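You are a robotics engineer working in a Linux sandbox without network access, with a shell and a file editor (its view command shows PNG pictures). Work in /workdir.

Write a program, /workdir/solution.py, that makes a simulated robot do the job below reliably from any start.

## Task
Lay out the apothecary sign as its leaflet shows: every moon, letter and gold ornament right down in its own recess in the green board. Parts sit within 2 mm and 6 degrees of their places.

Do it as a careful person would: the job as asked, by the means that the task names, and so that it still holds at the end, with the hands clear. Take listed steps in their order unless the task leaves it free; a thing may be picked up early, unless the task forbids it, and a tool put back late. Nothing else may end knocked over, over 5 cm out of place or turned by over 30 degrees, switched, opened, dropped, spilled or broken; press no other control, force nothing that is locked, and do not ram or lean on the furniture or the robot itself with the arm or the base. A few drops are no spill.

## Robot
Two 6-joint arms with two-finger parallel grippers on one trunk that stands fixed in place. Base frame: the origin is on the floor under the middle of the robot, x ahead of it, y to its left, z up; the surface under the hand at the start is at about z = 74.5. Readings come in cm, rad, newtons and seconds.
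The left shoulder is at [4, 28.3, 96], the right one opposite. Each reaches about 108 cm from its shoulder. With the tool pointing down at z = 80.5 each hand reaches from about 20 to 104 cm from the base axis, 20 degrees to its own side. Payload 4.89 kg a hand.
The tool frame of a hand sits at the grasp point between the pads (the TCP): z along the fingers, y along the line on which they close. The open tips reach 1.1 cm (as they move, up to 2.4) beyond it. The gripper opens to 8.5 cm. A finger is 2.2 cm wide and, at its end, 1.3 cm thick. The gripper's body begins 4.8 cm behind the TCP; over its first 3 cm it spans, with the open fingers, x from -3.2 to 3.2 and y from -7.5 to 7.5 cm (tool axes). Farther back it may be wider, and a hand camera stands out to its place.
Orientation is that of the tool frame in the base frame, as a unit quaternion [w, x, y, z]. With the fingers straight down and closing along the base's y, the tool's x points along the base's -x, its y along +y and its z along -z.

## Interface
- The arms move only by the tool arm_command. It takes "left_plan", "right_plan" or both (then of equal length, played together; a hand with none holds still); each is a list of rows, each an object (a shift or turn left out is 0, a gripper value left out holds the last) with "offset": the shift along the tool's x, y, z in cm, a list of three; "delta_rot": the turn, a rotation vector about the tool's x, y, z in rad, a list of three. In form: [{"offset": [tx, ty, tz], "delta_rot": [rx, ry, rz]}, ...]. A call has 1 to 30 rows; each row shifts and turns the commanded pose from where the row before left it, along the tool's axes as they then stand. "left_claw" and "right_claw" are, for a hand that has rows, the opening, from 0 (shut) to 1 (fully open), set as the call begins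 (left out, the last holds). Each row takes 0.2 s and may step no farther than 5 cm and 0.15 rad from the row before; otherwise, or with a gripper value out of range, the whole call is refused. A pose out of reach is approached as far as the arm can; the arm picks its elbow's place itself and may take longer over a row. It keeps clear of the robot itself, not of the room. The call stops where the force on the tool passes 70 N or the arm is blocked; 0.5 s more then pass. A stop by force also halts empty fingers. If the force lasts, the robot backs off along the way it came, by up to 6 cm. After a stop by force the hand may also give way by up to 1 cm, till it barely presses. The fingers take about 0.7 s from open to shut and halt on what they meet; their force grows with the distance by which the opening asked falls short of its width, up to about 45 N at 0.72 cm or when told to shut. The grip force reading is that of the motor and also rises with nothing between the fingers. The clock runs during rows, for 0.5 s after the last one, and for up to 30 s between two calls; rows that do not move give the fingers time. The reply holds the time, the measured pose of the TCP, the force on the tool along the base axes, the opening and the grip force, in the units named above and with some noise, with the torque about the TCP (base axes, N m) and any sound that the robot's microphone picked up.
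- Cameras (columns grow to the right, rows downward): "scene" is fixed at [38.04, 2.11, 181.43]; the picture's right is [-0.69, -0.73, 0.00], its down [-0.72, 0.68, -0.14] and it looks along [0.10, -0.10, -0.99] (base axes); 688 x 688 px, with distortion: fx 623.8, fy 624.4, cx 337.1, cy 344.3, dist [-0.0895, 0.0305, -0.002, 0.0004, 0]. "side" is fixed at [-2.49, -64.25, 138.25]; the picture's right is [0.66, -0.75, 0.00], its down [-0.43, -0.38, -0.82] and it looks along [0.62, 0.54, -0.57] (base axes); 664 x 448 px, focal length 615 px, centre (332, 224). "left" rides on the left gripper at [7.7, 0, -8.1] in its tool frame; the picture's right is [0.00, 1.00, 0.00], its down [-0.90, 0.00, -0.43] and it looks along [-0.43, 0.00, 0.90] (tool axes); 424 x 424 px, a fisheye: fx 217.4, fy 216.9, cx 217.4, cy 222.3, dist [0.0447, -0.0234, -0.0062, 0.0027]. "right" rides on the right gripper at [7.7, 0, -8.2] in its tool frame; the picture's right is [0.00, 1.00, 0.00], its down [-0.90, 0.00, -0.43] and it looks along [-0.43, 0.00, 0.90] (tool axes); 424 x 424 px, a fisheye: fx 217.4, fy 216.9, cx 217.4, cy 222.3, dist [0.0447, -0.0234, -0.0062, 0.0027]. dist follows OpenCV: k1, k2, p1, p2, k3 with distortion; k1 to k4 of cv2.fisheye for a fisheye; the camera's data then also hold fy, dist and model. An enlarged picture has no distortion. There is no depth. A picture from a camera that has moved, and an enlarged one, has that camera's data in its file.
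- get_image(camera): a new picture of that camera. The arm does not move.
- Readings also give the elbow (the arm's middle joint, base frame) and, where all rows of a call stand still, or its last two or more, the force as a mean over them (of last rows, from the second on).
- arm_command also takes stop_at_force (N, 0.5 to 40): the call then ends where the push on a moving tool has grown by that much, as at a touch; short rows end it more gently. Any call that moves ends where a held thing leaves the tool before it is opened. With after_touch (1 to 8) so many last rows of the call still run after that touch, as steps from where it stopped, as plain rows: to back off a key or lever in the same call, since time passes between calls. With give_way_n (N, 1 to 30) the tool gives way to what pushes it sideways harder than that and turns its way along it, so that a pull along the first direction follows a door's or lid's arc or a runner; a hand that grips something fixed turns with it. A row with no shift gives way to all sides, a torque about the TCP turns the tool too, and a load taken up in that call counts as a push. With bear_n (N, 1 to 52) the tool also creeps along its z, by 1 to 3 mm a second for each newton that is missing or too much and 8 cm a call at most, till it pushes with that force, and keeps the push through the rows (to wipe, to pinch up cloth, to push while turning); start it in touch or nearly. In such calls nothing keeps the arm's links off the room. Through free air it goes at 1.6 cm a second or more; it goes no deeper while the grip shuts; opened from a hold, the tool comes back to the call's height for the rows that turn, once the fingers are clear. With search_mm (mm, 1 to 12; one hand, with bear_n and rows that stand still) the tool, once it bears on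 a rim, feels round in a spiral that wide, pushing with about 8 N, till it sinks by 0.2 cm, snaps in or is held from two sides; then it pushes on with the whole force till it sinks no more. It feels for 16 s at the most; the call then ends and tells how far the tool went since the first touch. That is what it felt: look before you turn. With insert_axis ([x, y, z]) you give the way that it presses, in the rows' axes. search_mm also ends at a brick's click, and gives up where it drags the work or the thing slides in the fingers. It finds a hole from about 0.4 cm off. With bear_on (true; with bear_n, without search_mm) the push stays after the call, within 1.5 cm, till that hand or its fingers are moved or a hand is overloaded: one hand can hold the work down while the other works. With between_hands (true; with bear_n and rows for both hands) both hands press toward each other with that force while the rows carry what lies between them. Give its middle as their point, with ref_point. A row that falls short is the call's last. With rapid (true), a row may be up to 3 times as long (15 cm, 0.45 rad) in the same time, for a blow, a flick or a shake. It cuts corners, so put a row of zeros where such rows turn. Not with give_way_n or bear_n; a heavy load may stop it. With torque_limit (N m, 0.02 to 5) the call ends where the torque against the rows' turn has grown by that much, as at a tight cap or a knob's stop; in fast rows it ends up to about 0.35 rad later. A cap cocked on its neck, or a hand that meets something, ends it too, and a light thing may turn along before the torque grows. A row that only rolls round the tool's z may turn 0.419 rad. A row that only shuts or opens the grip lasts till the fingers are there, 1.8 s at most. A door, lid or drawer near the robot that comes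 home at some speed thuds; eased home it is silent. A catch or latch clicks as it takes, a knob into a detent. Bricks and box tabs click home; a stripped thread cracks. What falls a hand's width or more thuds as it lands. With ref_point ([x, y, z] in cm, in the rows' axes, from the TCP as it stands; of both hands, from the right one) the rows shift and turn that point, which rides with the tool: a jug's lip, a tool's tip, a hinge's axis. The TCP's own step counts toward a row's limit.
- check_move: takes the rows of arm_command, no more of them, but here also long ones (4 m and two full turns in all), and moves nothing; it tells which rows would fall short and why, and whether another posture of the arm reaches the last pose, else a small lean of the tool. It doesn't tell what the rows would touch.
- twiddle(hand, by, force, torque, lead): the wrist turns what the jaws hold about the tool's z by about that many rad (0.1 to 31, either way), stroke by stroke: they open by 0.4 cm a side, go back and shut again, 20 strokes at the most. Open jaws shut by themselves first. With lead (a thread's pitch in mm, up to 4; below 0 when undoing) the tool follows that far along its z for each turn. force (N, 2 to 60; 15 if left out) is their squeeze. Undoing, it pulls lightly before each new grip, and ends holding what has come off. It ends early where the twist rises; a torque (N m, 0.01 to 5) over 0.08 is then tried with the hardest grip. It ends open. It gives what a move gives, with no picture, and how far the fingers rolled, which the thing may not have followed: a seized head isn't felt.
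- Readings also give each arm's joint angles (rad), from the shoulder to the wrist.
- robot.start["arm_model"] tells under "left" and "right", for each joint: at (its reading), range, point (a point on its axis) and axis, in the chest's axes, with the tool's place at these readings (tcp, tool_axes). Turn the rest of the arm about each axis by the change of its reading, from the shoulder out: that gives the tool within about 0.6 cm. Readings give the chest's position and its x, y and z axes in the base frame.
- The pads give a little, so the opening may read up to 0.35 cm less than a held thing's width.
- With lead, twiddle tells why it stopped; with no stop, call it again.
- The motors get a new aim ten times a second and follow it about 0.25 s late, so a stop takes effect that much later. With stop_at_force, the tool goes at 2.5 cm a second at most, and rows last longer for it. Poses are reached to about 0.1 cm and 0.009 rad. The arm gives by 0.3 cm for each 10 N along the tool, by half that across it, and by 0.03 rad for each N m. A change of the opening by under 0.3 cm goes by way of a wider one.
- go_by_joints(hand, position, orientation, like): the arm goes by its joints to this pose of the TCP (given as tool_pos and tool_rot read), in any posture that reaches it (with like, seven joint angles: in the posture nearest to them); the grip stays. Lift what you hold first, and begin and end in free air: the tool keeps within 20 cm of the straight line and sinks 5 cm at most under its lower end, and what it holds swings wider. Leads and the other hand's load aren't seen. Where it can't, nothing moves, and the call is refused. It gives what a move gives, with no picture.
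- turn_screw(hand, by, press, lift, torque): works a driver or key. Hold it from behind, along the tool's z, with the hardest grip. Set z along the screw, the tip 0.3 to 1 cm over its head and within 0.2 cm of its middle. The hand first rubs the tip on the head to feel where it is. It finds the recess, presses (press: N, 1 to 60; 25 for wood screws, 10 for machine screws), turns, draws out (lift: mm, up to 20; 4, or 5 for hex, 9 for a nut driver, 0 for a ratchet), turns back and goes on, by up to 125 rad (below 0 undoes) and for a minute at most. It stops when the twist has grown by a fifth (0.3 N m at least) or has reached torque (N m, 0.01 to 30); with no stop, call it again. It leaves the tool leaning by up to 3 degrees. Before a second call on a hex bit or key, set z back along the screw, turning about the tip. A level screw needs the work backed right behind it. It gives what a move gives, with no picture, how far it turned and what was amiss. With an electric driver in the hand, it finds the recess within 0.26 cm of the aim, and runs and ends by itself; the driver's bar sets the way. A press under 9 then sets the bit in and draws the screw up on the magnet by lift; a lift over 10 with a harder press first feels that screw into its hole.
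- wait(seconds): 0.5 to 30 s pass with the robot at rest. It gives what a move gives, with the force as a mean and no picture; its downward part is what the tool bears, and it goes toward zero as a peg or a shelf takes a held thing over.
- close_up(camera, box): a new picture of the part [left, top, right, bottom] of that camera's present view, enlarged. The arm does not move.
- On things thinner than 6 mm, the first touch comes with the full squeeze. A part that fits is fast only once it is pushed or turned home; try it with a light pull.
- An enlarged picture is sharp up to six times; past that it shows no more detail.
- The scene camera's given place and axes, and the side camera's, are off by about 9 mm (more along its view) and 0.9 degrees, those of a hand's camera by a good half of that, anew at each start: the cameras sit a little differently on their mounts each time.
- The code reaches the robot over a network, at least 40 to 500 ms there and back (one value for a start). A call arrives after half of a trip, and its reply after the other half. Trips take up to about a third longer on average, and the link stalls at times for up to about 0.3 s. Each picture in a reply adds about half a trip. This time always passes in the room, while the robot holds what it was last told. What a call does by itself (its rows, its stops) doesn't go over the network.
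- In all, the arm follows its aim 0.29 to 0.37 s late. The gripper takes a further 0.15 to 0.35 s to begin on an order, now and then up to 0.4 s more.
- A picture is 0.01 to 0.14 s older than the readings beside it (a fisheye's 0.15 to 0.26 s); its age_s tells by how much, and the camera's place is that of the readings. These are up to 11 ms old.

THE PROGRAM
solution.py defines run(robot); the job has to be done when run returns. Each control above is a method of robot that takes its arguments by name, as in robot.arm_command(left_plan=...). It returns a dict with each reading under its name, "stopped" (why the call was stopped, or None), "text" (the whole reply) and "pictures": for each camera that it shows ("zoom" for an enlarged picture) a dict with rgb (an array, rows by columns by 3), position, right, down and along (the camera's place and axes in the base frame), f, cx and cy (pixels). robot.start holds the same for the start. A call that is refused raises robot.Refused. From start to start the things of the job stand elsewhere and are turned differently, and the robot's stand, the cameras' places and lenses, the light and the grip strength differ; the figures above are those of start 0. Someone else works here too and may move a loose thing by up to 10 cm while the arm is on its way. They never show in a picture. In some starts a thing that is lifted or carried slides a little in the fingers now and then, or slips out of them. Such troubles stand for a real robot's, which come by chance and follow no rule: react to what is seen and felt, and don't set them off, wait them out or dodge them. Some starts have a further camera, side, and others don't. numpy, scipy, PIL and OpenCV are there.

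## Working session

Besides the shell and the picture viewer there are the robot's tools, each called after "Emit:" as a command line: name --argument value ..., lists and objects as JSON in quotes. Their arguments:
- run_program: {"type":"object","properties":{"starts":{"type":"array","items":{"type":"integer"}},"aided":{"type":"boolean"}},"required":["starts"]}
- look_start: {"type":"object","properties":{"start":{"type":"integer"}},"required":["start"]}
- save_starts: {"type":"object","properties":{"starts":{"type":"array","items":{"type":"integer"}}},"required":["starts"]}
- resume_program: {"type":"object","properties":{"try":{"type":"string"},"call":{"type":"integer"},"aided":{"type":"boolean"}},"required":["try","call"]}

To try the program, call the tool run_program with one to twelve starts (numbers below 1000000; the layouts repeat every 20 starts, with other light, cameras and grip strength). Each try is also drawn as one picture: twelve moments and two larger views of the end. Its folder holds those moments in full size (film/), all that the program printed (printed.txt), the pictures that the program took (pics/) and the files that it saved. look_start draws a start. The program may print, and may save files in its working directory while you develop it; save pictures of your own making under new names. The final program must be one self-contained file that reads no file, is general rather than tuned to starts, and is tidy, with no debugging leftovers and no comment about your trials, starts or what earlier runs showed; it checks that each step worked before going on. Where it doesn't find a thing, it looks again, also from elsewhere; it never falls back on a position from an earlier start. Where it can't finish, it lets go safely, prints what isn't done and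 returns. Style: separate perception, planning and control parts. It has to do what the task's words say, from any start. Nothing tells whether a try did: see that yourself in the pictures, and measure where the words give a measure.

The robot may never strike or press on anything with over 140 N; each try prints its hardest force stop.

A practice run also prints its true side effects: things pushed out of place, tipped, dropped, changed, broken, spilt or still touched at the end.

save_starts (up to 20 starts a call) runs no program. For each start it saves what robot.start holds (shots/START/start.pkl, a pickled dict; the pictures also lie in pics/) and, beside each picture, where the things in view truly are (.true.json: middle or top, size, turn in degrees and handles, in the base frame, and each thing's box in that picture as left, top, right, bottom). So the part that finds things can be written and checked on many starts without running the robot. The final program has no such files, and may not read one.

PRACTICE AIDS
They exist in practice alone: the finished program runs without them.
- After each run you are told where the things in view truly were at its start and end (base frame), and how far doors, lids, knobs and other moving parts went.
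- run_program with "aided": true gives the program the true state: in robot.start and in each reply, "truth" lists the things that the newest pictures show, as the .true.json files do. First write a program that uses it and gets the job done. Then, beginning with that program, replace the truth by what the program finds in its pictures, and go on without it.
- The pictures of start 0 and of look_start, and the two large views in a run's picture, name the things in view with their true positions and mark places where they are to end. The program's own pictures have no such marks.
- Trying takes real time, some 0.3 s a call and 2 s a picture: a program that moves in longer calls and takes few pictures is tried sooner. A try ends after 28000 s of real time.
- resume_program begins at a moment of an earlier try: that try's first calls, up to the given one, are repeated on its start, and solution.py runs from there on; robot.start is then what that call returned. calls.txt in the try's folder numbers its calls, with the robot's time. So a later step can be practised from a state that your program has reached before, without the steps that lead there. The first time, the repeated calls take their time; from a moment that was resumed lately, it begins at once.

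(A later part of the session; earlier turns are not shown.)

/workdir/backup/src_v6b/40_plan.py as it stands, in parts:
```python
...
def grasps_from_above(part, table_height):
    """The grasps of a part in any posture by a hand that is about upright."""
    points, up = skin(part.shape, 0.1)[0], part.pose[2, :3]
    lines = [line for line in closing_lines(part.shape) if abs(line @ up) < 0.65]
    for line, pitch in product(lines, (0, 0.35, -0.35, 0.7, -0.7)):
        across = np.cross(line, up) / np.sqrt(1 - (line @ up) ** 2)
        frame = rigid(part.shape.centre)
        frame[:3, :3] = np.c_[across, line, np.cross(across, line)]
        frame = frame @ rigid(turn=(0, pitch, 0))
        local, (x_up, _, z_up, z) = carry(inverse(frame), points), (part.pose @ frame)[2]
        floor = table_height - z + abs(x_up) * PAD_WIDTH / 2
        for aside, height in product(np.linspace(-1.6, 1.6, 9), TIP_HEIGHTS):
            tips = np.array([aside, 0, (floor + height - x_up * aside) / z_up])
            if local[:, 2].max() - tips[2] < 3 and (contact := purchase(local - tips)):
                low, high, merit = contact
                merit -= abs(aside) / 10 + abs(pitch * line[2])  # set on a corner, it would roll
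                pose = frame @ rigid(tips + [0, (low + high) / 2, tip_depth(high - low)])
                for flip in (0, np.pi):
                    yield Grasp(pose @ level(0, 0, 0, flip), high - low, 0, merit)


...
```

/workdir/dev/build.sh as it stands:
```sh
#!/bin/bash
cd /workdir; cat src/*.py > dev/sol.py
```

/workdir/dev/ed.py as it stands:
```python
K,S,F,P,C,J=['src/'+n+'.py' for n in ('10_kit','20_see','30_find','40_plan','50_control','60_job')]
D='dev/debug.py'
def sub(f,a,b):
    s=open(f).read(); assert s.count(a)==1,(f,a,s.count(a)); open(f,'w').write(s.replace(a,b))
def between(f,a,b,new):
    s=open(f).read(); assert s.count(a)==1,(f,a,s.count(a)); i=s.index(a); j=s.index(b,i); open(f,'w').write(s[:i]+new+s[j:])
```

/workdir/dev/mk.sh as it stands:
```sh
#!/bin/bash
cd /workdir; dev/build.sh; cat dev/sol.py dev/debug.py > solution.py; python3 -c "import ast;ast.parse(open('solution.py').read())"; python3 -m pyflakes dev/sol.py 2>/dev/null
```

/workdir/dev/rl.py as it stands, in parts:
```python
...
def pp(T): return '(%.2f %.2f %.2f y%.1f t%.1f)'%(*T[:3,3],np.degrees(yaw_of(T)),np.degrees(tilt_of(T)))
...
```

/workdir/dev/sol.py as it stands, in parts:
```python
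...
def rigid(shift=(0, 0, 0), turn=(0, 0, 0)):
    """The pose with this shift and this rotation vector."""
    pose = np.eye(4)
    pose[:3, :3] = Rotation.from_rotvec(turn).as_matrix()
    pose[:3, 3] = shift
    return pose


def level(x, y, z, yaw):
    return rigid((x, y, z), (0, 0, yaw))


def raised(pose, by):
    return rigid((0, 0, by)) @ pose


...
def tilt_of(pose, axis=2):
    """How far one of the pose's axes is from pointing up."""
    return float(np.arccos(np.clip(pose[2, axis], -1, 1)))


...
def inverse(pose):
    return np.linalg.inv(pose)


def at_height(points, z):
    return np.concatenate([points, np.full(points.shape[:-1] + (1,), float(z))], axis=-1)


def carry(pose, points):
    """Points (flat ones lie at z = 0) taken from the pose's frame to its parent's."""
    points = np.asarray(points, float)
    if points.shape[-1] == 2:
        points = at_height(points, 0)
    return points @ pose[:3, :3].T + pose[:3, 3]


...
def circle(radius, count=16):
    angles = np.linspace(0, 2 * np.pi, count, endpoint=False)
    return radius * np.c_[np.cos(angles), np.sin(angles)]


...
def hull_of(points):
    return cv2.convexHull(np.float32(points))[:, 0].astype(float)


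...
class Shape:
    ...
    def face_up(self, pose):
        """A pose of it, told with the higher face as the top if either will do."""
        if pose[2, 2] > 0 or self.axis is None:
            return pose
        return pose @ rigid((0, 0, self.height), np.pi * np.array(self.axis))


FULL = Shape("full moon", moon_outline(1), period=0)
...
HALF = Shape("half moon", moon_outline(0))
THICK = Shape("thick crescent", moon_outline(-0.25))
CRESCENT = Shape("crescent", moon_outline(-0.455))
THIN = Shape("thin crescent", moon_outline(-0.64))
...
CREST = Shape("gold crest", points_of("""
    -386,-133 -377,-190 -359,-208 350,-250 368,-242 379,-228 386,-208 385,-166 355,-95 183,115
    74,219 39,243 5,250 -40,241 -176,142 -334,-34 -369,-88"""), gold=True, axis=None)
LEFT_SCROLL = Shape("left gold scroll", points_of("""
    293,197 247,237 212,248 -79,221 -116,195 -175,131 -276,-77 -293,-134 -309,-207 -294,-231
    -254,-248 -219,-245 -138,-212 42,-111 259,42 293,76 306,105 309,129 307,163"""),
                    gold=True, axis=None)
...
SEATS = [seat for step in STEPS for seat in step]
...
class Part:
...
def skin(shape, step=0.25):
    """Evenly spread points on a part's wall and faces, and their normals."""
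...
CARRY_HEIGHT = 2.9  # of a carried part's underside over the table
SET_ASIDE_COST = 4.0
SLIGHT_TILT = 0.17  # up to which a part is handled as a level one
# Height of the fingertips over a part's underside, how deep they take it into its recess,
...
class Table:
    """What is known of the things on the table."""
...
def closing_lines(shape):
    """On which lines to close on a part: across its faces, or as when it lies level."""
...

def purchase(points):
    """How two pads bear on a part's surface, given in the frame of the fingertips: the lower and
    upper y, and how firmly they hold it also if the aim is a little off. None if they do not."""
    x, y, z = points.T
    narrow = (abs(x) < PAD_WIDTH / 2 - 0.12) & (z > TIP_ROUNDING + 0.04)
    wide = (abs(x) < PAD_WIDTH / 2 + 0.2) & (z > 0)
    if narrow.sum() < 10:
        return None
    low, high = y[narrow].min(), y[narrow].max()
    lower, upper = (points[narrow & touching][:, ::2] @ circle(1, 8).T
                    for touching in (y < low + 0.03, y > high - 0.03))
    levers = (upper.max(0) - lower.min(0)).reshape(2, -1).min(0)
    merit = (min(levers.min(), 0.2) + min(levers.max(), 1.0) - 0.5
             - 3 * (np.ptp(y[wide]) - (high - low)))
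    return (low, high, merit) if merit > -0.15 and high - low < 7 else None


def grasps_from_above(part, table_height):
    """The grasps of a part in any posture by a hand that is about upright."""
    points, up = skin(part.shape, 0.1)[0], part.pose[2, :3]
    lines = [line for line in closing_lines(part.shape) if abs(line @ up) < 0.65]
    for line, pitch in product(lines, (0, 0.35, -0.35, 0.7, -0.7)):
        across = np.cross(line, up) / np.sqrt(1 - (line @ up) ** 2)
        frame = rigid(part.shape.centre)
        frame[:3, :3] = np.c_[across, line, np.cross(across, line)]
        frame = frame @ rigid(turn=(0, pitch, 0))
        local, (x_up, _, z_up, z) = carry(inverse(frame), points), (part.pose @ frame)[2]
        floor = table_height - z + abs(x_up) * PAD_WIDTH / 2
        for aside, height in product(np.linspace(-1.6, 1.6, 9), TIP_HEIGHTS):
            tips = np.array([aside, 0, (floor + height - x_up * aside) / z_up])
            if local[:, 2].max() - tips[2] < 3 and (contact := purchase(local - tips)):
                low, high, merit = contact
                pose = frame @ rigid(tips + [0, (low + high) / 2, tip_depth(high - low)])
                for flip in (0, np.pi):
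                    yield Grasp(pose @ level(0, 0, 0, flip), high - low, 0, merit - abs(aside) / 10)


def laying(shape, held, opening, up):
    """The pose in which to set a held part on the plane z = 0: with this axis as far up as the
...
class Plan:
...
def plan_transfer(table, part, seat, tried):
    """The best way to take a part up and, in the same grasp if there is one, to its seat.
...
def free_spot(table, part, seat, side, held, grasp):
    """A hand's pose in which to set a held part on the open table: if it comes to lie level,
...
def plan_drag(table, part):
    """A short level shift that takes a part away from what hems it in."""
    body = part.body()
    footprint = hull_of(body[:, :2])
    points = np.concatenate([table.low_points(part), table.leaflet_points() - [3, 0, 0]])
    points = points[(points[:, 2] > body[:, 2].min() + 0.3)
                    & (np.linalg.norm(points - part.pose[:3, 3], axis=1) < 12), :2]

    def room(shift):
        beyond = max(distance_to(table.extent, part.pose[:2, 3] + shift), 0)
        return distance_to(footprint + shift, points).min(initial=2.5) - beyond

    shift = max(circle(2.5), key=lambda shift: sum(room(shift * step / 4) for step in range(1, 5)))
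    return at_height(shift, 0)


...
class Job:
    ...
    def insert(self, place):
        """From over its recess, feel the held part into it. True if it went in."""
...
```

```bash
cd /workdir && python3 - <<'EOF'
import sys; sys.path.insert(0,'dev')
from ed import *
sub(P,'''    return (low, high, merit) if merit > -0.15 and high - low < 7 else None
''','''    return (low, high, merit) if merit > least and high - low < 7 else None
''')
sub(P,'''def purchase(points):
    """How two pads bear on a part's surface, given in the frame of the fingertips: the lower and
    upper y, and how firmly they hold it also if the aim is a little off. None if they do not."""''',
'''def purchase(points, least):
    """How two pads bear on a part's surface, given in the frame of the fingertips: the lower and
    upper y, and how firmly they hold it also if the aim is a little off. None if too loosely."""''')
sub(P,'''    """The grasps of a part in any posture by a hand that is about upright."""
    points, up = skin(part.shape, 0.1)[0], part.pose[2, :3]
    lines = [line for line in closing_lines(part.shape) if abs(line @ up) < 0.65]
    for line, pitch in product(lines, (0, 0.35, -0.35, 0.7, -0.7)):
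''','''    """The grasps of a part in any posture by a hand that is about upright: by faces that lie
    opposite or, as a last resort, by whatever the pads meet on a level line."""
    points, up = skin(part.shape, 0.1)[0], part.pose[2, :3]
    ways = [(line, pitch, -0.15, 0) for line in closing_lines(part.shape) if abs(line @ up) < 0.65
            for pitch in (0, 0.35, -0.35, 0.7, -0.7)]
    ways += [(line @ part.pose[:2, :3], 0, -0.5, LAST_RESORT_COST) for line in circle(1, 36)[:18]]
    for line, pitch, least, cost in ways:
''')
sub(P,'''(contact := purchase(local - tips)):
                low, high, merit = contact
''','''(contact := purchase(local - tips, least)):
                low, high, firmness = contact
                merit = firmness - cost - abs(aside) / 10
''')
sub(P,'''high - low, 0, merit - abs(aside) / 10)''','''high - low, 0, merit)''')
sub(P,'''SET_ASIDE_COST = 4.0
''','''SET_ASIDE_COST = LAST_RESORT_COST = 4.0
''')
sub(P,'''    """A short level shift that takes a part away from what hems it in."""''','''    """A short level shift that takes a part away from what hems it in, and tips it if it leans."""''')
sub(P,'''    shift = max(circle(2.5), key=lambda shift: sum(room(shift * step / 4) for step in range(1, 5)))
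    return at_height(shift, 0)
''','''    def worth(shift):
        return sum(room(shift * step / 4) for step in range(1, 5)) + abs(shift @ part.pose[:2, 2])

    return at_height(max(circle(2.5), key=worth), 0)
''')
EOF
dev/build.sh; awk 'length>100' dev/sol.py; python3 -m pyflakes dev/sol.py
cat > dev/t41.py <<'EOF'
from rl import *
B=np.array([[0.0131, 0.9999, 0.0, 60.1436], [-0.9999, 0.0131, 0.0, 14.0228], [0.0, 0.0, 1.0, 75.5966], [0.0, 0.0, 0.0, 1.0]])
t=Table(B,level(77,8.33,74.5,np.radians(-89.8)))
t.extent=hull_of(np.array([[40,55],[76,45],[74,-25],[43,-27]]))
def P_(x,y,z,yaw,pitch,roll=0): return level(x,y,z,np.radians(yaw))@rigid(turn=(0,np.radians(pitch),0))@rigid(turn=(np.radians(roll),0,0))
def show(sh,pose):
    seat=[x for x in SEATS if x.shape is sh][0]
    p=Part(sh,pose); t.loose=[p]; t0=time.time(); pl=plan_transfer(t,p,seat,[]); t1=time.time()
    if pl is None: print(sh.name,pp(pose),None,plan_drag(t,p)); return 0
    held=sh.face_up(inverse(pl.grasp.pose)); laid=laying(sh,held,pl.grasp.width,pl.grasp.up); g=free_spot(t,p,seat,pl.side,held,pl.grasp)
    print(sh.name,pp(pose),pl.side[0],'w%.2f o%.2f m%.2f s%.2f'%(pl.grasp.width,pl.opening,pl.grasp.merit,pl.score),'pick',pp(p.pose@pl.grasp.pose),'put',g is not None and 't%.0f'%np.degrees(tilt_of(g)),'rest %.0f'%np.degrees(tilt_of(laid)),'%.1fs'%(t1-t0),flush=True); return 1
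for pose in [P_(58.43,24.58,75.70,82.3,41,10),P_(58.25,24.52,75.73,84.6,38,-10),P_(58.39,24.38,75.86,86.5,49.4,12),np.array([[0.232, -0.819, 0.524, 59.174], [0.558, 0.554, 0.618, 24.999], [-0.797, 0.149, 0.586, 75.852], [0.0, 0.0, 0.0, 1.0]])]: show(THIN,pose)
rng=np.random.default_rng(0); n=k=0
for sh in (THIN,CRESCENT,THICK,HALF,FULL,A,E,F,I,R,S,CREST,LEFT_SCROLL):
  for _ in range(3):
    T=level(58,20,0,rng.uniform(0,6.3))@rigid(turn=(rng.uniform(.25,1.2),0,0))@level(0,0,0,rng.uniform(0,6.3))
    T=raised(T,75.1-carry(T,sh.body)[:,2].min()); n+=1; k+=show(sh,T)
print(k,n)
EOF
timeout 550 python3 dev/t41.py
```

```text
thin crescent (58.43 24.58 75.70 y82.3 t42.0) l w1.53 o3.13 m-4.80 s-9.38 pick (58.97 24.79 78.16 y-10.0 t0.0) put t11 rest 31 0.9s
thin crescent (58.25 24.52 75.73 y84.6 t39.1) l w1.53 o3.13 m-4.68 s-9.26 pick (58.17 24.81 78.15 y-0.0 t0.0) put t11 rest 28 0.9s
thin crescent (58.39 24.38 75.86 y86.5 t50.5) l w1.59 o3.19 m-5.02 s-9.59 pick (57.76 25.01 78.33 y-20.0 t0.0) put t16 rest 34 1.3s
thin crescent (59.17 25.00 75.85 y67.4 t54.1) l w1.58 o3.18 m-5.06 s-9.65 pick (59.81 25.11 78.15 y-30.0 t0.0) put t12 rest 42 1.8s
thin crescent (58.00 20.00 75.90 y-117.1 t29.0) l w0.82 o2.42 m-0.17 s-4.76 pick (57.27 21.00 78.85 y-27.1 t7.1) put t28 rest 0 0.8s
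thin crescent (58.00 20.00 76.63 y-11.1 t58.6) l w1.30 o2.90 m0.06 s-4.48 pick (58.27 21.07 79.58 y6.0 t31.4) put t48 rest 90 0.8s
thin crescent (58.00 20.00 76.61 y48.7 t54.0) l w0.81 o2.41 m-0.21 s-4.81 pick (56.97 21.43 79.17 y-41.3 t13.1) put t53 rest 0 0.6s
crescent (58.00 20.00 76.84 y-22.0 t58.7) l w1.30 o2.90 m-0.01 s-4.52 pick (57.36 21.37 79.78 y-11.7 t36.6) put t45 rest 90 0.7s
crescent (58.00 20.00 75.38 y-147.4 t16.2) l w4.08 o4.48 m-0.66 s-6.32 pick (56.84 19.13 78.13 y31.6 t40.1) put t24 rest 0 0.8s
crescent (58.00 20.00 76.98 y-109.0 t61.3) l w1.30 o2.90 m0.04 s-4.47 pick (57.74 21.32 79.84 y53.5 t34.5) put t67 rest 90 0.7s
thick crescent (58.00 20.00 76.30 y116.3 t37.3) l w1.69 o3.29 m0.36 s-4.26 pick (59.24 20.18 78.85 y26.3 t6.2) put t37 rest 0 0.9s
thick crescent (58.00 20.00 76.63 y-94.5 t50.8) l w1.30 o2.49 m-0.07 s-4.57 pick (56.98 20.98 79.39 y44.9 t39.2) put t70 rest 90 1.2s
thick crescent (58.00 20.00 76.33 y-137.9 t35.2) l w1.73 o2.66 m0.42 s-4.18 pick (57.41 20.80 78.56 y-47.9 t20.1) put t11 rest 4 0.8s
half moon (58.00 20.00 76.74 y-144.6 t51.6) l w1.30 o2.55 m-0.05 s-4.65 pick (58.04 21.29 79.41 y-6.0 t38.4) put t70 rest 90 1.6s
half moon (58.00 20.00 75.90 y-68.6 t35.5) l w2.58 o4.18 m-4.02 s-8.62 pick (57.63 20.13 78.29 y30.0 t0.0) put t13 rest 23 1.8s
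half moon (58.00 20.00 75.90 y19.3 t42.9) l w4.40 o5.61 m0.03 s-4.58 pick (57.61 20.74 78.86 y6.9 t14.8) put t41 rest 0 1.4s
full moon (58.00 20.00 77.06 y164.4 t62.7) l w4.44 o6.04 m0.66 s-3.92 pick (57.74 20.63 78.88 y79.4 t11.4) put t40 rest 23 3.1s
full moon (58.00 20.00 76.67 y-105.8 t45.4) l w4.40 o6.00 m0.70 s-3.90 pick (58.33 20.34 78.33 y36.5 t2.7) put t29 rest 16 4.4s
full moon (58.00 20.00 76.29 y0.6 t32.7) l w4.41 o6.01 m0.69 s-3.90 pick (57.70 20.24 78.32 y-62.8 t4.7) put t24 rest 9 9.2s
letter A (58.00 20.00 75.72 y-176.9 t26.7) l w2.80 o4.13 m0.55 s-4.06 pick (57.02 20.55 78.69 y73.9 t10.9) put t25 rest 0 2.6s
letter A (58.00 20.00 76.67 y-33.2 t59.6) l w3.62 o5.22 m0.66 s-3.99 pick (58.48 19.56 79.01 y-66.8 t12.0) put t40 rest 19 1.8s
letter A (58.00 20.00 76.83 y96.7 t62.0) l w2.80 o4.40 m0.66 s-3.94 pick (59.06 20.43 78.28 y-3.1 t1.0) put t39 rest 23 1.1s
letter E (58.00 20.00 75.85 y-74.9 t22.5) l w2.50 o4.10 m0.65 s-3.93 pick (57.76 20.26 78.55 y15.1 t6.6) put t20 rest 2 3.7s
letter E (58.00 20.00 75.99 y-55.7 t26.9) l w2.50 o3.90 m0.64 s-3.96 pick (57.89 20.38 78.54 y34.3 t8.4) put t19 rest 7 3.1s
letter E (58.00 20.00 75.98 y176.3 t25.1) l w2.50 o4.10 m0.57 s-4.14 pick (58.63 19.40 78.82 y-93.7 t13.3) put t21 rest 1 2.9s
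letter F (58.00 20.00 76.05 y88.4 t30.6) l w3.30 o4.47 m0.64 s-3.98 pick (57.34 19.94 78.79 y-84.6 t13.6) put t28 rest 0 3.4s
letter F (58.00 20.00 76.95 y-132.8 t65.6) l w4.10 o5.70 m0.69 s-3.91 pick (58.73 19.65 78.37 y-15.6 t5.3) put t39 rest 27 1.5s
letter F (58.00 20.00 76.03 y20.7 t48.6) l w2.50 o4.10 m0.55 s-4.12 pick (58.96 20.57 79.26 y-69.3 t18.7) put t42 rest 4 2.2s
letter I (58.00 20.00 76.62 y-20.9 t66.3) l w1.70 o3.30 m0.70 s-3.93 pick (58.22 20.55 78.58 y69.1 t0.4) put t39 rest 27 2.2s
letter I (58.00 20.00 76.34 y153.0 t48.1) l w1.70 o3.30 m0.70 s-3.92 pick (58.20 20.44 78.33 y63.0 t0.6) put t26 rest 22 1.3s
letter I (58.00 20.00 75.70 y-102.9 t39.4) l w3.30 o4.90 m0.70 s-3.92 pick (57.80 19.63 78.22 y75.3 t2.2) put t30 rest 9 3.2s
letter R (58.00 20.00 76.19 y107.9 t43.1) l w3.30 o4.90 m0.67 s-3.98 pick (58.36 20.36 78.72 y-80.4 t9.3) put t35 rest 8 4.3s
letter R (58.00 20.00 76.09 y37.6 t54.3) l w3.30 o4.90 m0.66 s-3.90 pick (57.81 20.67 79.06 y51.8 t10.8) put t41 rest 12 3.9s
letter R (58.00 20.00 75.51 y-120.9 t20.6) l w3.30 o4.90 m0.66 s-3.97 pick (57.88 19.56 78.23 y60.0 t2.4) put t20 rest 0 6.0s
letter S (58.00 20.00 76.61 y-23.2 t67.0) l w2.36 o3.96 m0.60 s-3.95 pick (57.24 19.61 79.46 y72.6 t17.7) put t60 rest 6 2.5s
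letter S (58.00 20.00 76.61 y-53.8 t67.7) l w2.36 o3.96 m0.70 s-3.91 pick (57.75 19.36 79.50 y41.6 t0.4) put t62 rest 6 1.8s
letter S (58.00 20.00 76.55 y36.5 t67.3) l w3.47 o5.07 m0.69 s-3.90 pick (58.41 19.51 78.44 y-34.3 t4.8) put t40 rest 27 2.1s
gold crest (58.00 20.00 77.68 y18.8 t40.5) l w4.81 o6.41 m0.56 s-3.98 pick (57.35 19.70 79.16 y16.7 t21.1) put t12 rest 8 0.6s
gold crest (58.00 20.00 78.44 y33.4 t64.6) l w4.81 o6.41 m0.21 s-4.27 pick (56.62 19.64 79.80 y21.9 t40.1) put t19 rest 6 0.1s
gold crest (58.00 20.00 77.40 y175.4 t38.4) l w4.81 o5.63 m-0.21 s-4.80 pick (57.88 21.58 79.78 y-8.2 t38.3) put t0 rest 0 0.5s
left gold scroll (58.00 20.00 77.87 y-137.8 t54.2) l w3.43 o5.03 m0.40 s-4.32 pick (59.11 18.20 79.54 y-88.0 t23.0) put t33 rest 0 0.6s
left gold scroll (58.00 20.00 77.29 y13.7 t53.5) l w1.20 o2.80 m-0.34 s-4.86 pick (57.56 21.62 80.56 y10.2 t36.5) put t54 rest 36 0.7s
left gold scroll (58.00 20.00 76.01 y-105.2 t42.2) None [2.5 0.  0. ]
38 39
python3.13: No module named pyflakes
```

```bash
cd /workdir && dev/mk.sh; tail -3 solution.py | cut -c1-100; cp -r src backup/src_v7; df -h /workdir | tail -1
```

```text
    except _Over: print('OVER')
    except Exception: print(_tb.format_exc()[-1200:])
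    print('cpu',round(_time.process_time()-t)); print('\n'.join(['.'*99]*22))
/dev/vda        252G  1.7G   80G   3% /
```

Emit:
run_program --starts '[20,41,42,43,45,47,49,54]'

```text
start 20: the program ran to its end; ended at 1103 s after 490 calls; force stops 0; side effects: none; picture: runs/032_start20/film.png
truly, at the start (base frame, cm): recessed sign board middle [61.2, -7.5, 75.2], turned -90.0 degrees; full moon middle [46.1, 30.1, 75.1], turned 55.0 degrees; gibbous moon middle [44.1, -37.6, 75.1], turned 88.0 degrees; half moon middle [56.3, -47.7, 75.1], turned -46.0 degrees; thick crescent moon middle [47.0, 14.4, 75.1], turned -65.0 degrees; crescent moon middle [58.6, -32.5, 75.1], turned 25.0 degrees; thin crescent moon middle [54.1, 19.8, 75.1], turned -30.0 degrees; sign letter a middle [70.6, 20.7, 75.1], turned 7.0 degrees; sign letter f middle [60.2, 14.0, 75.1], turned -81.0 degrees; sign letter a middle [54.0, -40.8, 75.1], turned 32.0 degrees; sign letter e middle [55.8, 29.9, 75.1], turned -9.0 degrees; sign letter r middle [46.3, 22.9, 75.1], turned -178.0 degrees; sign letter i middle [63.0, -41.2, 75.1], turned 57.0 degrees; sign letter e middle [51.9, -29.1, 75.1], turned -154.0 degrees; sign letter s middle [50.0, -35.0, 75.1], turned -64.0 degrees; gold scroll middle [72.9, -36.6, 75.2], turned -162.0 degrees
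truly, at the end (base frame, cm): recessed sign board middle [61.2, -7.5, 75.2], turned -90.0 degrees; full moon middle [54.5, 5.5, 75.7], turned -68.0 degrees; gibbous moon middle [55.0, 0.7, 75.7], turned -90.0 degrees; half moon middle [55.3, -4.5, 75.7], turned -90.0 degrees; thick crescent moon middle [55.2, -9.7, 75.7], turned -90.0 degrees; crescent moon middle [55.0, -14.9, 75.7], turned -90.0 degrees; thin crescent moon middle [54.4, -20.1, 75.7], turned -90.0 degrees; sign letter a middle [60.7, -1.0, 75.7], turned -90.0 degrees; sign letter f middle [60.7, 2.2, 75.7], turned -90.0 degrees; sign letter a middle [65.4, -7.5, 75.7], turned -90.0 degrees; sign letter e middle [60.7, -4.4, 75.7], turned -90.0 degrees; sign letter r middle [60.7, -7.7, 75.7], turned -90.0 degrees; sign letter i middle [60.7, -10.6, 75.7], turned 90.0 degrees; sign letter e middle [60.7, -13.4, 75.7], turned -90.0 degrees; sign letter s middle [60.7, -17.3, 75.7], turned -90.0 degrees; gold scroll middle [66.7, 2.3, 75.8], turned -91.0 degrees
5.77 y-90.2 t0.0) q0.88
[489] leaflet (81.33 -8.00 74.50 y-89.8 t0.0)
[490] review (61.15 -7.48 75.60 y-90.2 t0.0) [] 0.95/0.4 0.96/0.9 0.96/0.3 0.92/0.8 0.93/0.8 0.94/0.6 0.94/0.6 0.97/0.3 0.95/0.2 0.95/0.2 0.97/0.2 0.96/0.5 0.88/0.1 0.85/0.6 0.87/0.5 0.93/1.1 0.94/0.9
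The sign is laid out.
cpu 80
...................................................................................................
...................................................................................................
...................................................................................................
...................................................................................................
...................................................................................................
...................................................................................................
...................................................................................................
...................................................................................................
...................................................................................................
...................................................................................................
...................................................................................................
...................................................................................................
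...................................................................................................
...................................................................................................
...................................................................................................
...................................................................................................
...................................................................................................
...................................................................................................
...................................................................................................
...................................................................................................
...................................................................................................
...................................................................................................

start 41: the program ran to its end; ended at 1126 s after 518 calls; force stops 0; side effects: none; picture: runs/032_start41/film.png
truly, at the start (base frame, cm): recessed sign board middle [64.9, -2.5, 75.2], turned -91.0 degrees; full moon middle [53.6, 37.3, 75.1], turned 127.0 degrees; gibbous moon middle [50.9, -26.3, 75.1], turned -178.0 degrees; half moon middle [51.2, -34.4, 75.1], turned -109.0 degrees; thick crescent moon middle [47.6, 22.2, 75.1], turned 58.0 degrees; crescent moon middle [46.9, -18.4, 75.1], turned 34.0 degrees; thin crescent moon middle [60.4, 33.0, 75.1], turned 34.0 degrees; sign letter a middle [74.4, 36.6, 75.1], turned -61.0 degrees; sign letter f middle [57.7, 24.6, 75.1], turned -80.0 degrees; sign letter a middle [50.8, -44.0, 75.1], turned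 162.0 degrees; sign letter e middle [71.1, 30.5, 75.1], turned -127.0 degrees; sign letter r middle [46.7, 32.6, 75.1], turned 163.0 degrees; sign letter i middle [60.6, -38.5, 75.1], turned 37.0 degrees; sign letter e middle [60.4, -30.6, 75.1], turned 98.0 degrees; sign letter s middle [45.8, -10.3, 75.1], turned -162.0 degrees; gold scroll middle [70.1, -28.0, 75.2], turned 85.0 degrees
truly, at the end (base frame, cm): recessed sign board middle [64.9, -2.5, 75.2], turned -91.0 degrees; full moon middle [58.5, 10.7, 75.7], turned 89.0 degrees; gibbous moon middle [58.9, 5.9, 75.7], turned -93.0 degrees; half moon middle [59.0, 0.7, 75.7], turned -92.0 degrees; thick crescent moon middle [58.8, -4.6, 75.7], turned -92.0 degrees; crescent moon middle [58.5, -9.7, 75.7], turned -92.0 degrees; thin crescent moon middle [57.7, -14.9, 75.7], turned -91.0 degrees; sign letter a middle [64.5, 4.0, 75.7], turned -91.0 degrees; sign letter f middle [64.6, 7.3, 75.7], turned -91.0 degrees; sign letter a middle [69.2, -2.5, 75.7], turned -91.0 degrees; sign letter e middle [64.5, 0.7, 75.7], turned -91.0 degrees; sign letter r middle [64.4, -2.7, 75.7], turned -91.0 degrees; sign letter i middle [64.3, -5.5, 75.7], turned 89.0 degrees; sign letter e middle [64.2, -8.3, 75.7], turned -91.0 degrees; sign letter s middle [64.1, -12.3, 75.7], turned -91.0 degrees; gold scroll middle [70.6, 7.3, 75.8], turned -92.0 degrees
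6.58 y-91.5 t0.0) q0.76
[517] leaflet (82.67 -4.67 74.53 y-92.6 t0.0)
[518] review (64.97 -2.44 75.63 y-91.4 t0.0) [] 0.95/0.2 0.96/0.6 0.96/0.4 0.89/0.7 0.92/0.6 0.92/0.4 0.94/0.2 0.95/0.5 0.92/0.6 0.92/0.7 0.94/0.1 0.93/0.5 0.93/0.3 0.95/0.6 0.82/0.7 0.64/1.7 0.65/2.1
The sign is laid out.
cpu 98
...................................................................................................
...................................................................................................
...................................................................................................
...................................................................................................
...................................................................................................
...................................................................................................
...................................................................................................
...................................................................................................
...................................................................................................
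...................................................................................................
...................................................................................................
...................................................................................................
...................................................................................................
...................................................................................................
...................................................................................................
...................................................................................................
...................................................................................................
...................................................................................................
...................................................................................................
...................................................................................................
...................................................................................................
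...................................................................................................

start 42: the program ran to its end; ended at 1236 s after 563 calls; force stops 0; side effects: none; picture: runs/032_start42/film.png
truly, at the start (base frame, cm): recessed sign board middle [67.1, -7.6, 75.2], turned -91.0 degrees; full moon middle [51.3, 32.8, 75.1], turned -114.0 degrees; gibbous moon middle [51.1, -38.9, 75.1], turned -115.0 degrees; half moon middle [59.7, -41.3, 75.1], turned 151.0 degrees; thick crescent moon middle [53.9, 16.4, 75.1], turned -160.0 degrees; crescent moon middle [64.5, -30.2, 75.1], turned 116.0 degrees; thin crescent moon middle [59.1, 16.7, 75.1], turned -81.0 degrees; sign letter a middle [76.4, 31.1, 75.1], turned 141.0 degrees; sign letter f middle [71.1, 13.9, 75.1], turned -105.0 degrees; sign letter a middle [58.6, -49.1, 75.1], turned 53.0 degrees; sign letter e middle [58.0, 30.5, 75.1], turned -41.0 degrees; sign letter r middle [50.7, 22.7, 75.1], turned 4.0 degrees; sign letter i middle [69.4, -49.4, 75.1], turned -57.0 degrees; sign letter e middle [57.0, -35.4, 75.1], turned 14.0 degrees; sign letter s middle [48.5, -18.9, 75.1], turned -124.0 degrees; gold scroll middle [78.2, -33.7, 75.2], turned -99.0 degrees
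truly, at the end (base frame, cm): recessed sign board middle [66.9, -7.6, 75.2], turned -91.0 degrees; full moon middle [60.6, 5.5, 75.7], turned 122.0 degrees; gibbous moon middle [60.9, 0.7, 75.7], turned -92.0 degrees; half moon middle [61.0, -4.5, 75.7], turned -93.0 degrees; thick crescent moon middle [60.9, -9.7, 75.7], turned -91.0 degrees; crescent moon middle [60.5, -14.9, 75.7], turned -92.0 degrees; thin crescent moon middle [59.9, -20.0, 75.7], turned -92.0 degrees; sign letter a middle [66.6, -1.1, 75.7], turned -91.0 degrees; sign letter f middle [66.6, 2.1, 75.7], turned -91.0 degrees; sign letter a middle [71.2, -7.7, 75.7], turned -90.0 degrees; sign letter e middle [66.5, -4.5, 75.7], turned -91.0 degrees; sign letter r middle [66.4, -7.8, 75.7], turned -91.0 degrees; sign letter i middle [66.3, -10.7, 75.7], turned 88.0 degrees; sign letter e middle [66.3, -13.5, 75.7], turned -92.0 degrees; sign letter s middle [66.2, -17.4, 75.7], turned -91.0 degrees; gold scroll middle [72.6, 2.1, 75.8], turned -92.0 degrees
.96 y-91.8 t0.0) q0.78
[562] leaflet (88.33 -6.67 74.54 y-92.6 t0.0)
[563] review (66.89 -7.67 75.64 y-91.8 t0.0) [] 0.95/0.4 0.95/0.5 0.94/0.6 0.92/0.4 0.92/0.2 0.94/0.7 0.93/0.6 0.94/0.6 0.93/0.3 0.92/0.7 0.95/0.6 0.93/0.4 0.92/0.6 0.70/1.4 0.64/1.2 0.69/0.8 0.93/0.2
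The sign is laid out.
cpu 103
...................................................................................................
...................................................................................................
...................................................................................................
...................................................................................................
...................................................................................................
...................................................................................................
...................................................................................................
...................................................................................................
...................................................................................................
...................................................................................................
...................................................................................................
...................................................................................................
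...................................................................................................
...................................................................................................
...................................................................................................
...................................................................................................
...................................................................................................
...................................................................................................
...................................................................................................
...................................................................................................
...................................................................................................
...................................................................................................

start 43: the program ran to its end; ended at 933 s after 473 calls; force stops 0; side effects: none; picture: runs/032_start43/film.png
truly, at the start (base frame, cm): recessed sign board middle [56.2, -2.5, 75.2], turned -90.0 degrees; full moon middle [45.3, 34.6, 75.1], turned 51.0 degrees; gibbous moon middle [44.9, -34.6, 75.1], turned -17.0 degrees; half moon middle [50.4, -41.9, 75.1], turned 11.0 degrees; thick crescent moon middle [37.5, 18.6, 75.1], turned -51.0 degrees; crescent moon middle [58.5, -25.2, 75.1], turned -171.0 degrees; thin crescent moon middle [52.1, 30.2, 75.1], turned -38.0 degrees; sign letter a middle [71.1, 34.4, 75.1], turned -124.0 degrees; sign letter f middle [54.4, 20.5, 75.1], turned -51.0 degrees; sign letter a middle [44.2, -42.9, 75.1], turned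 -102.0 degrees; sign letter e middle [57.2, 35.5, 75.1], turned 104.0 degrees; sign letter r middle [44.2, 20.4, 75.1], turned -173.0 degrees; sign letter i middle [59.9, -42.3, 75.1], turned 131.0 degrees; sign letter e middle [52.9, -31.3, 75.1], turned -109.0 degrees; sign letter s middle [46.4, -28.2, 75.1], turned -142.0 degrees; gold scroll middle [62.8, -32.0, 75.2], turned 90.0 degrees
truly, at the end (base frame, cm): recessed sign board middle [56.2, -2.5, 75.2], turned -90.0 degrees; full moon middle [49.5, 10.4, 75.7], turned -71.0 degrees; gibbous moon middle [50.1, 5.7, 75.7], turned -91.0 degrees; half moon middle [50.2, 0.5, 75.7], turned -91.0 degrees; thick crescent moon middle [50.2, -4.7, 75.7], turned -90.0 degrees; crescent moon middle [50.0, -10.0, 75.7], turned -91.0 degrees; thin crescent moon middle [49.4, -15.1, 75.7], turned -91.0 degrees; sign letter a middle [55.7, 4.0, 75.7], turned -90.0 degrees; sign letter f middle [55.7, 7.2, 75.7], turned -90.0 degrees; sign letter a middle [60.4, -2.5, 75.7], turned -90.0 degrees; sign letter e middle [55.6, 0.6, 75.7], turned -90.0 degrees; sign letter r middle [55.6, -2.7, 75.7], turned -90.0 degrees; sign letter i middle [55.7, -5.5, 75.7], turned -90.0 degrees; sign letter e middle [55.7, -8.3, 75.7], turned -90.0 degrees; sign letter s middle [55.6, -12.4, 75.7], turned -90.0 degrees; gold scroll middle [61.7, 7.3, 75.8], turned -91.0 degrees
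6.19 y-90.2 t0.0) q0.76
[472] leaflet (75.33 -9.67 74.54 y-83.1 t0.0)
[473] review (56.21 -2.56 75.64 y-90.3 t0.0) [] 0.95/0.5 0.96/0.7 0.95/0.6 0.92/0.1 0.92/0.4 0.94/0.5 0.94/0.3 0.93/0.3 0.91/0.7 0.90/0.8 0.96/0.7 0.91/0.6 0.91/0.3 0.65/1.9 0.77/0.4 0.70/0.5 0.94/0.8
The sign is laid out.
cpu 76
...................................................................................................
...................................................................................................
...................................................................................................
...................................................................................................
...................................................................................................
...................................................................................................
...................................................................................................
...................................................................................................
...................................................................................................
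...................................................................................................
...................................................................................................
...................................................................................................
...................................................................................................
...................................................................................................
...................................................................................................
...................................................................................................
...................................................................................................
...................................................................................................
...................................................................................................
...................................................................................................
...................................................................................................
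...................................................................................................

start 45: the program ran to its end; ended at 805 s after 402 calls; force stops 0; side effects: none; picture: runs/032_start45/film.png
truly, at the start (base frame, cm): recessed sign board middle [66.6, -2.5, 75.2], turned -90.0 degrees; full moon middle [58.2, 35.3, 75.1], turned -13.0 degrees; gibbous moon middle [54.9, -36.6, 75.1], turned -77.0 degrees; half moon middle [60.6, -43.0, 75.1], turned -78.0 degrees; thick crescent moon middle [49.2, 19.0, 75.1], turned -2.0 degrees; crescent moon middle [58.8, -25.4, 75.1], turned 88.0 degrees; thin crescent moon middle [64.8, 28.8, 75.1], turned -67.0 degrees; sign letter a middle [70.5, 31.1, 75.1], turned -82.0 degrees; sign letter f middle [61.5, 21.5, 75.1], turned -73.0 degrees; sign letter a middle [47.9, -34.0, 75.1], turned 173.0 degrees; sign letter e middle [64.3, 34.5, 75.1], turned -178.0 degrees; sign letter r middle [53.4, 29.5, 75.1], turned 79.0 degrees; sign letter i middle [67.1, -35.5, 75.1], turned 108.0 degrees; sign letter e middle [69.9, -24.8, 75.1], turned -4.0 degrees; sign letter s middle [49.1, -26.8, 75.1], turned 169.0 degrees; gold scroll middle [74.1, -31.9, 75.2], turned -7.0 degrees
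truly, at the end (base frame, cm): recessed sign board middle [66.5, -2.5, 75.2], turned -90.0 degrees; full moon middle [59.9, 10.5, 75.7], turned -135.0 degrees; gibbous moon middle [60.4, 5.7, 75.7], turned -89.0 degrees; half moon middle [60.6, 0.4, 75.7], turned -91.0 degrees; thick crescent moon middle [60.5, -4.7, 75.7], turned -91.0 degrees; crescent moon middle [60.3, -10.0, 75.7], turned -89.0 degrees; thin crescent moon middle [59.8, -15.1, 75.7], turned -91.0 degrees; sign letter a middle [66.1, 3.9, 75.7], turned -90.0 degrees; sign letter f middle [66.0, 7.2, 75.7], turned -90.0 degrees; sign letter a middle [70.9, -2.5, 75.7], turned -90.0 degrees; sign letter e middle [66.0, 0.5, 75.7], turned -90.0 degrees; sign letter r middle [66.0, -2.8, 75.7], turned -90.0 degrees; sign letter i middle [66.1, -5.6, 75.7], turned -90.0 degrees; sign letter e middle [66.0, -8.5, 75.7], turned -90.0 degrees; sign letter s middle [66.0, -12.3, 75.7], turned -90.0 degrees; gold scroll middle [72.1, 7.3, 75.8], turned -90.0 degrees
5.80 y-90.4 t0.0) q0.85
[401] leaflet (85.33 -4.00 74.54 y-92.6 t0.0)
[402] review (66.57 -2.52 75.64 y-90.3 t0.0) [] 0.96/0.9 0.96/0.6 0.97/0.5 0.92/0.2 0.95/0.3 0.95/0.8 0.94/0.4 0.94/0.3 0.95/0.2 0.93/0.6 0.95/0.1 0.95/0.8 0.94/0.8 0.95/0.1 0.92/0.3 0.89/0.1 0.89/0.3
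The sign is laid out.
cpu 50
...................................................................................................
...................................................................................................
...................................................................................................
...................................................................................................
...................................................................................................
...................................................................................................
...................................................................................................
...................................................................................................
...................................................................................................
...................................................................................................
...................................................................................................
...................................................................................................
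...................................................................................................
...................................................................................................
...................................................................................................
...................................................................................................
...................................................................................................
...................................................................................................
...................................................................................................
...................................................................................................
...................................................................................................
...................................................................................................

start 47: the program ran to its end; ended at 849 s after 410 calls; force stops 0; side effects: none; picture: runs/032_start47/film.png
truly, at the start (base frame, cm): recessed sign board middle [57.1, -11.8, 75.2], turned 1.0 degrees; full moon middle [41.4, 29.8, 75.1], turned -77.0 degrees; gibbous moon middle [51.1, -41.0, 75.1], turned -44.0 degrees; half moon middle [40.9, -37.7, 75.1], turned -170.0 degrees; thick crescent moon middle [47.3, 6.6, 75.1], turned 53.0 degrees; crescent moon middle [51.5, -33.0, 75.1], turned -35.0 degrees; thin crescent moon middle [40.5, 6.4, 75.1], turned -88.0 degrees; sign letter a middle [70.5, 27.2, 75.1], turned -96.0 degrees; sign letter f middle [49.2, 13.0, 75.1], turned -48.0 degrees; sign letter a middle [49.2, -47.9, 75.1], turned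 -84.0 degrees; sign letter e middle [41.7, 15.3, 75.1], turned -81.0 degrees; sign letter r middle [50.9, 28.4, 75.1], turned -143.0 degrees; sign letter i middle [81.7, -41.6, 75.1], turned -172.0 degrees; sign letter e middle [72.8, -36.5, 75.1], turned 32.0 degrees; sign letter s middle [44.6, -31.7, 75.1], turned -102.0 degrees; gold scroll middle [60.8, -32.8, 75.2], turned 103.0 degrees
truly, at the end (base frame, cm): recessed sign board middle [57.1, -11.9, 75.2], turned 1.0 degrees; full moon middle [44.3, -18.8, 75.7], turned -108.0 degrees; gibbous moon middle [49.1, -18.2, 75.7], turned 1.0 degrees; half moon middle [54.2, -17.9, 75.7], turned 1.0 degrees; thick crescent moon middle [59.4, -17.8, 75.7], turned 1.0 degrees; crescent moon middle [64.7, -17.9, 75.7], turned 1.0 degrees; thin crescent moon middle [69.8, -18.3, 75.7], turned 1.0 degrees; sign letter a middle [57.0, -7.6, 75.7], turned 2.0 degrees; sign letter f middle [47.4, -12.6, 75.7], turned 1.0 degrees; sign letter a middle [50.6, -12.5, 75.7], turned 1.0 degrees; sign letter e middle [54.1, -12.4, 75.7], turned 1.0 degrees; sign letter r middle [57.3, -12.4, 75.7], turned 1.0 degrees; sign letter i middle [60.2, -12.3, 75.7], turned -179.0 degrees; sign letter e middle [62.9, -12.2, 75.7], turned 1.0 degrees; sign letter s middle [66.9, -12.1, 75.7], turned 1.0 degrees; gold scroll middle [47.1, -6.5, 75.8], turned 1.0 degrees
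4 75.87 y1.0 t0.0) q0.82
[409] leaflet (77.67 -7.33 74.53 y-90.7 t0.0)
[410] review (57.11 -11.84 75.63 y1.1 t0.0) [] 0.92/0.7 0.95/0.7 0.94/0.6 0.89/0.3 0.91/0.4 0.90/0.2 0.92/0.4 0.91/0.9 0.89/0.5 0.94/0.6 0.91/0.7 0.91/0.7 0.89/0.5 0.85/0.1 0.86/0.7 0.91/0.4 0.93/0.7
The sign is laid out.
cpu 58
...................................................................................................
...................................................................................................
...................................................................................................
...................................................................................................
...................................................................................................
...................................................................................................
...................................................................................................
...................................................................................................
...................................................................................................
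...................................................................................................
...................................................................................................
...................................................................................................
...................................................................................................
...................................................................................................
...................................................................................................
...................................................................................................
...................................................................................................
...................................................................................................
...................................................................................................
...................................................................................................
...................................................................................................
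...................................................................................................

start 49: the program ran to its end; ended at 857 s after 408 calls; force stops 0; side effects: none; picture: runs/032_start49/film.png
truly, at the start (base frame, cm): recessed sign board middle [69.0, 2.7, 75.2], turned -90.0 degrees; full moon middle [54.4, 40.6, 75.1], turned -60.0 degrees; gibbous moon middle [54.6, -27.6, 75.1], turned 168.0 degrees; half moon middle [74.1, -30.7, 75.1], turned 43.0 degrees; thick crescent moon middle [52.5, 27.2, 75.1], turned -74.0 degrees; crescent moon middle [61.3, -26.2, 75.1], turned 124.0 degrees; thin crescent moon middle [62.4, 25.7, 75.1], turned 14.0 degrees; sign letter a middle [77.9, 40.9, 75.1], turned 146.0 degrees; sign letter f middle [60.5, 30.5, 75.1], turned -86.0 degrees; sign letter a middle [60.3, -35.4, 75.1], turned -103.0 degrees; sign letter e middle [65.9, 43.9, 75.1], turned 151.0 degrees; sign letter r middle [54.1, 33.2, 75.1], turned 20.0 degrees; sign letter i middle [89.5, -33.1, 75.1], turned 60.0 degrees; sign letter e middle [69.2, -24.6, 75.1], turned -177.0 degrees; sign letter s middle [58.0, -19.2, 75.1], turned 62.0 degrees; gold scroll middle [79.7, -22.1, 75.2], turned -66.0 degrees
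truly, at the end (base frame, cm): recessed sign board middle [69.1, 2.7, 75.2], turned -90.0 degrees; full moon middle [62.3, 15.7, 75.7], turned 179.0 degrees; gibbous moon middle [62.8, 10.8, 75.7], turned -90.0 degrees; half moon middle [63.2, 5.7, 75.7], turned -90.0 degrees; thick crescent moon middle [63.1, 0.4, 75.7], turned -89.0 degrees; crescent moon middle [62.9, -4.7, 75.7], turned -90.0 degrees; thin crescent moon middle [62.3, -9.9, 75.7], turned -89.0 degrees; sign letter a middle [68.5, 9.2, 75.7], turned -90.0 degrees; sign letter f middle [68.5, 12.5, 75.7], turned -90.0 degrees; sign letter a middle [73.4, 2.7, 75.7], turned -89.0 degrees; sign letter e middle [68.6, 5.8, 75.7], turned -90.0 degrees; sign letter r middle [68.6, 2.5, 75.7], turned -89.0 degrees; sign letter i middle [68.6, -0.4, 75.7], turned 90.0 degrees; sign letter e middle [68.6, -3.3, 75.7], turned -90.0 degrees; sign letter s middle [68.6, -7.1, 75.7], turned -89.0 degrees; gold scroll middle [74.6, 12.6, 75.8], turned -90.0 degrees
75.91 y-89.6 t0.0) q0.79
[407] leaflet (86.33 -5.33 74.54 y-86.9 t0.0)
[408] review (69.15 2.71 75.64 y-89.6 t0.0) [] 0.95/0.4 0.96/0.8 0.96/0.3 0.93/0.6 0.94/0.5 0.94/0.6 0.94/0.4 0.93/0.6 0.89/0.9 0.90/0.4 0.94/0.2 0.91/0.5 0.91/0.6 0.93/0.3 0.82/0.2 0.80/0.3 0.57/1.5
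The sign is laid out.
cpu 53
...................................................................................................
...................................................................................................
...................................................................................................
...................................................................................................
...................................................................................................
...................................................................................................
...................................................................................................
...................................................................................................
...................................................................................................
...................................................................................................
...................................................................................................
...................................................................................................
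...................................................................................................
...................................................................................................
...................................................................................................
...................................................................................................
...................................................................................................
...................................................................................................
...................................................................................................
...................................................................................................
...................................................................................................
...................................................................................................

start 54: the program ran to its end; ended at 926 s after 480 calls; force stops 0; side effects: none; picture: runs/032_start54/film.png
truly, at the start (base frame, cm): recessed sign board middle [68.3, 6.2, 75.2], turned -102.0 degrees; full moon middle [52.3, 45.8, 75.1], turned -69.0 degrees; gibbous moon middle [49.0, -23.3, 75.1], turned 14.0 degrees; half moon middle [60.3, -32.7, 75.1], turned 177.0 degrees; thick crescent moon middle [52.6, 31.1, 75.1], turned -75.0 degrees; crescent moon middle [64.7, -18.3, 75.1], turned 72.0 degrees; thin crescent moon middle [61.9, 39.6, 75.1], turned 98.0 degrees; sign letter a middle [73.3, 45.2, 75.1], turned -152.0 degrees; sign letter f middle [60.2, 29.9, 75.1], turned -69.0 degrees; sign letter a middle [66.2, -34.4, 75.1], turned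 -77.0 degrees; sign letter e middle [60.8, 44.7, 75.1], turned -135.0 degrees; sign letter r middle [56.0, 36.0, 75.1], turned -101.0 degrees; sign letter i middle [74.1, -31.1, 75.1], turned -47.0 degrees; sign letter e middle [62.5, -26.5, 75.1], turned -94.0 degrees; sign letter s middle [56.6, -22.4, 75.1], turned -161.0 degrees; gold scroll middle [80.0, -19.3, 75.2], turned 88.0 degrees
truly, at the end (base frame, cm): recessed sign board middle [68.3, 6.1, 75.2], turned -102.0 degrees; full moon middle [64.4, 20.3, 75.7], turned -23.0 degrees; gibbous moon middle [63.9, 15.4, 75.7], turned -102.0 degrees; half moon middle [63.0, 10.3, 75.7], turned -102.0 degrees; thick crescent moon middle [62.0, 5.2, 75.7], turned -102.0 degrees; crescent moon middle [60.7, 0.1, 75.7], turned -101.0 degrees; thin crescent moon middle [59.1, -4.8, 75.7], turned -102.0 degrees; sign letter a middle [69.2, 12.6, 75.7], turned -101.0 degrees; sign letter f middle [69.8, 15.8, 75.7], turned -102.0 degrees; sign letter a middle [72.5, 5.2, 75.7], turned -102.0 degrees; sign letter e middle [68.4, 9.3, 75.7], turned -101.0 degrees; sign letter r middle [67.8, 6.0, 75.7], turned -102.0 degrees; sign letter i middle [67.2, 3.2, 75.7], turned 78.0 degrees; sign letter e middle [66.7, 0.5, 75.7], turned -102.0 degrees; sign letter s middle [65.8, -3.4, 75.7], turned -102.0 degrees; gold scroll middle [75.6, 14.6, 75.8], turned -102.0 degrees
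6.11 y-102.0 t0.0) q0.78
[479] leaflet (87.33 7.67 74.52 y-90.7 t0.0)
[480] review (68.27 6.15 75.62 y-102.0 t0.0) [] 0.95/0.5 0.95/0.5 0.96/0.6 0.91/0.2 0.92/0.2 0.93/0.5 0.94/0.2 0.94/0.6 0.91/0.8 0.91/0.2 0.94/0.3 0.93/0.7 0.92/0.5 0.56/1.8 0.72/1.6 0.71/0.6 0.93/0.5
The sign is laid out.
cpu 69
...................................................................................................
...................................................................................................
...................................................................................................
...................................................................................................
...................................................................................................
...................................................................................................
...................................................................................................
...................................................................................................
...................................................................................................
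...................................................................................................
...................................................................................................
...................................................................................................
...................................................................................................
...................................................................................................
...................................................................................................
...................................................................................................
...................................................................................................
...................................................................................................
...................................................................................................
...................................................................................................
...................................................................................................
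...................................................................................................
```

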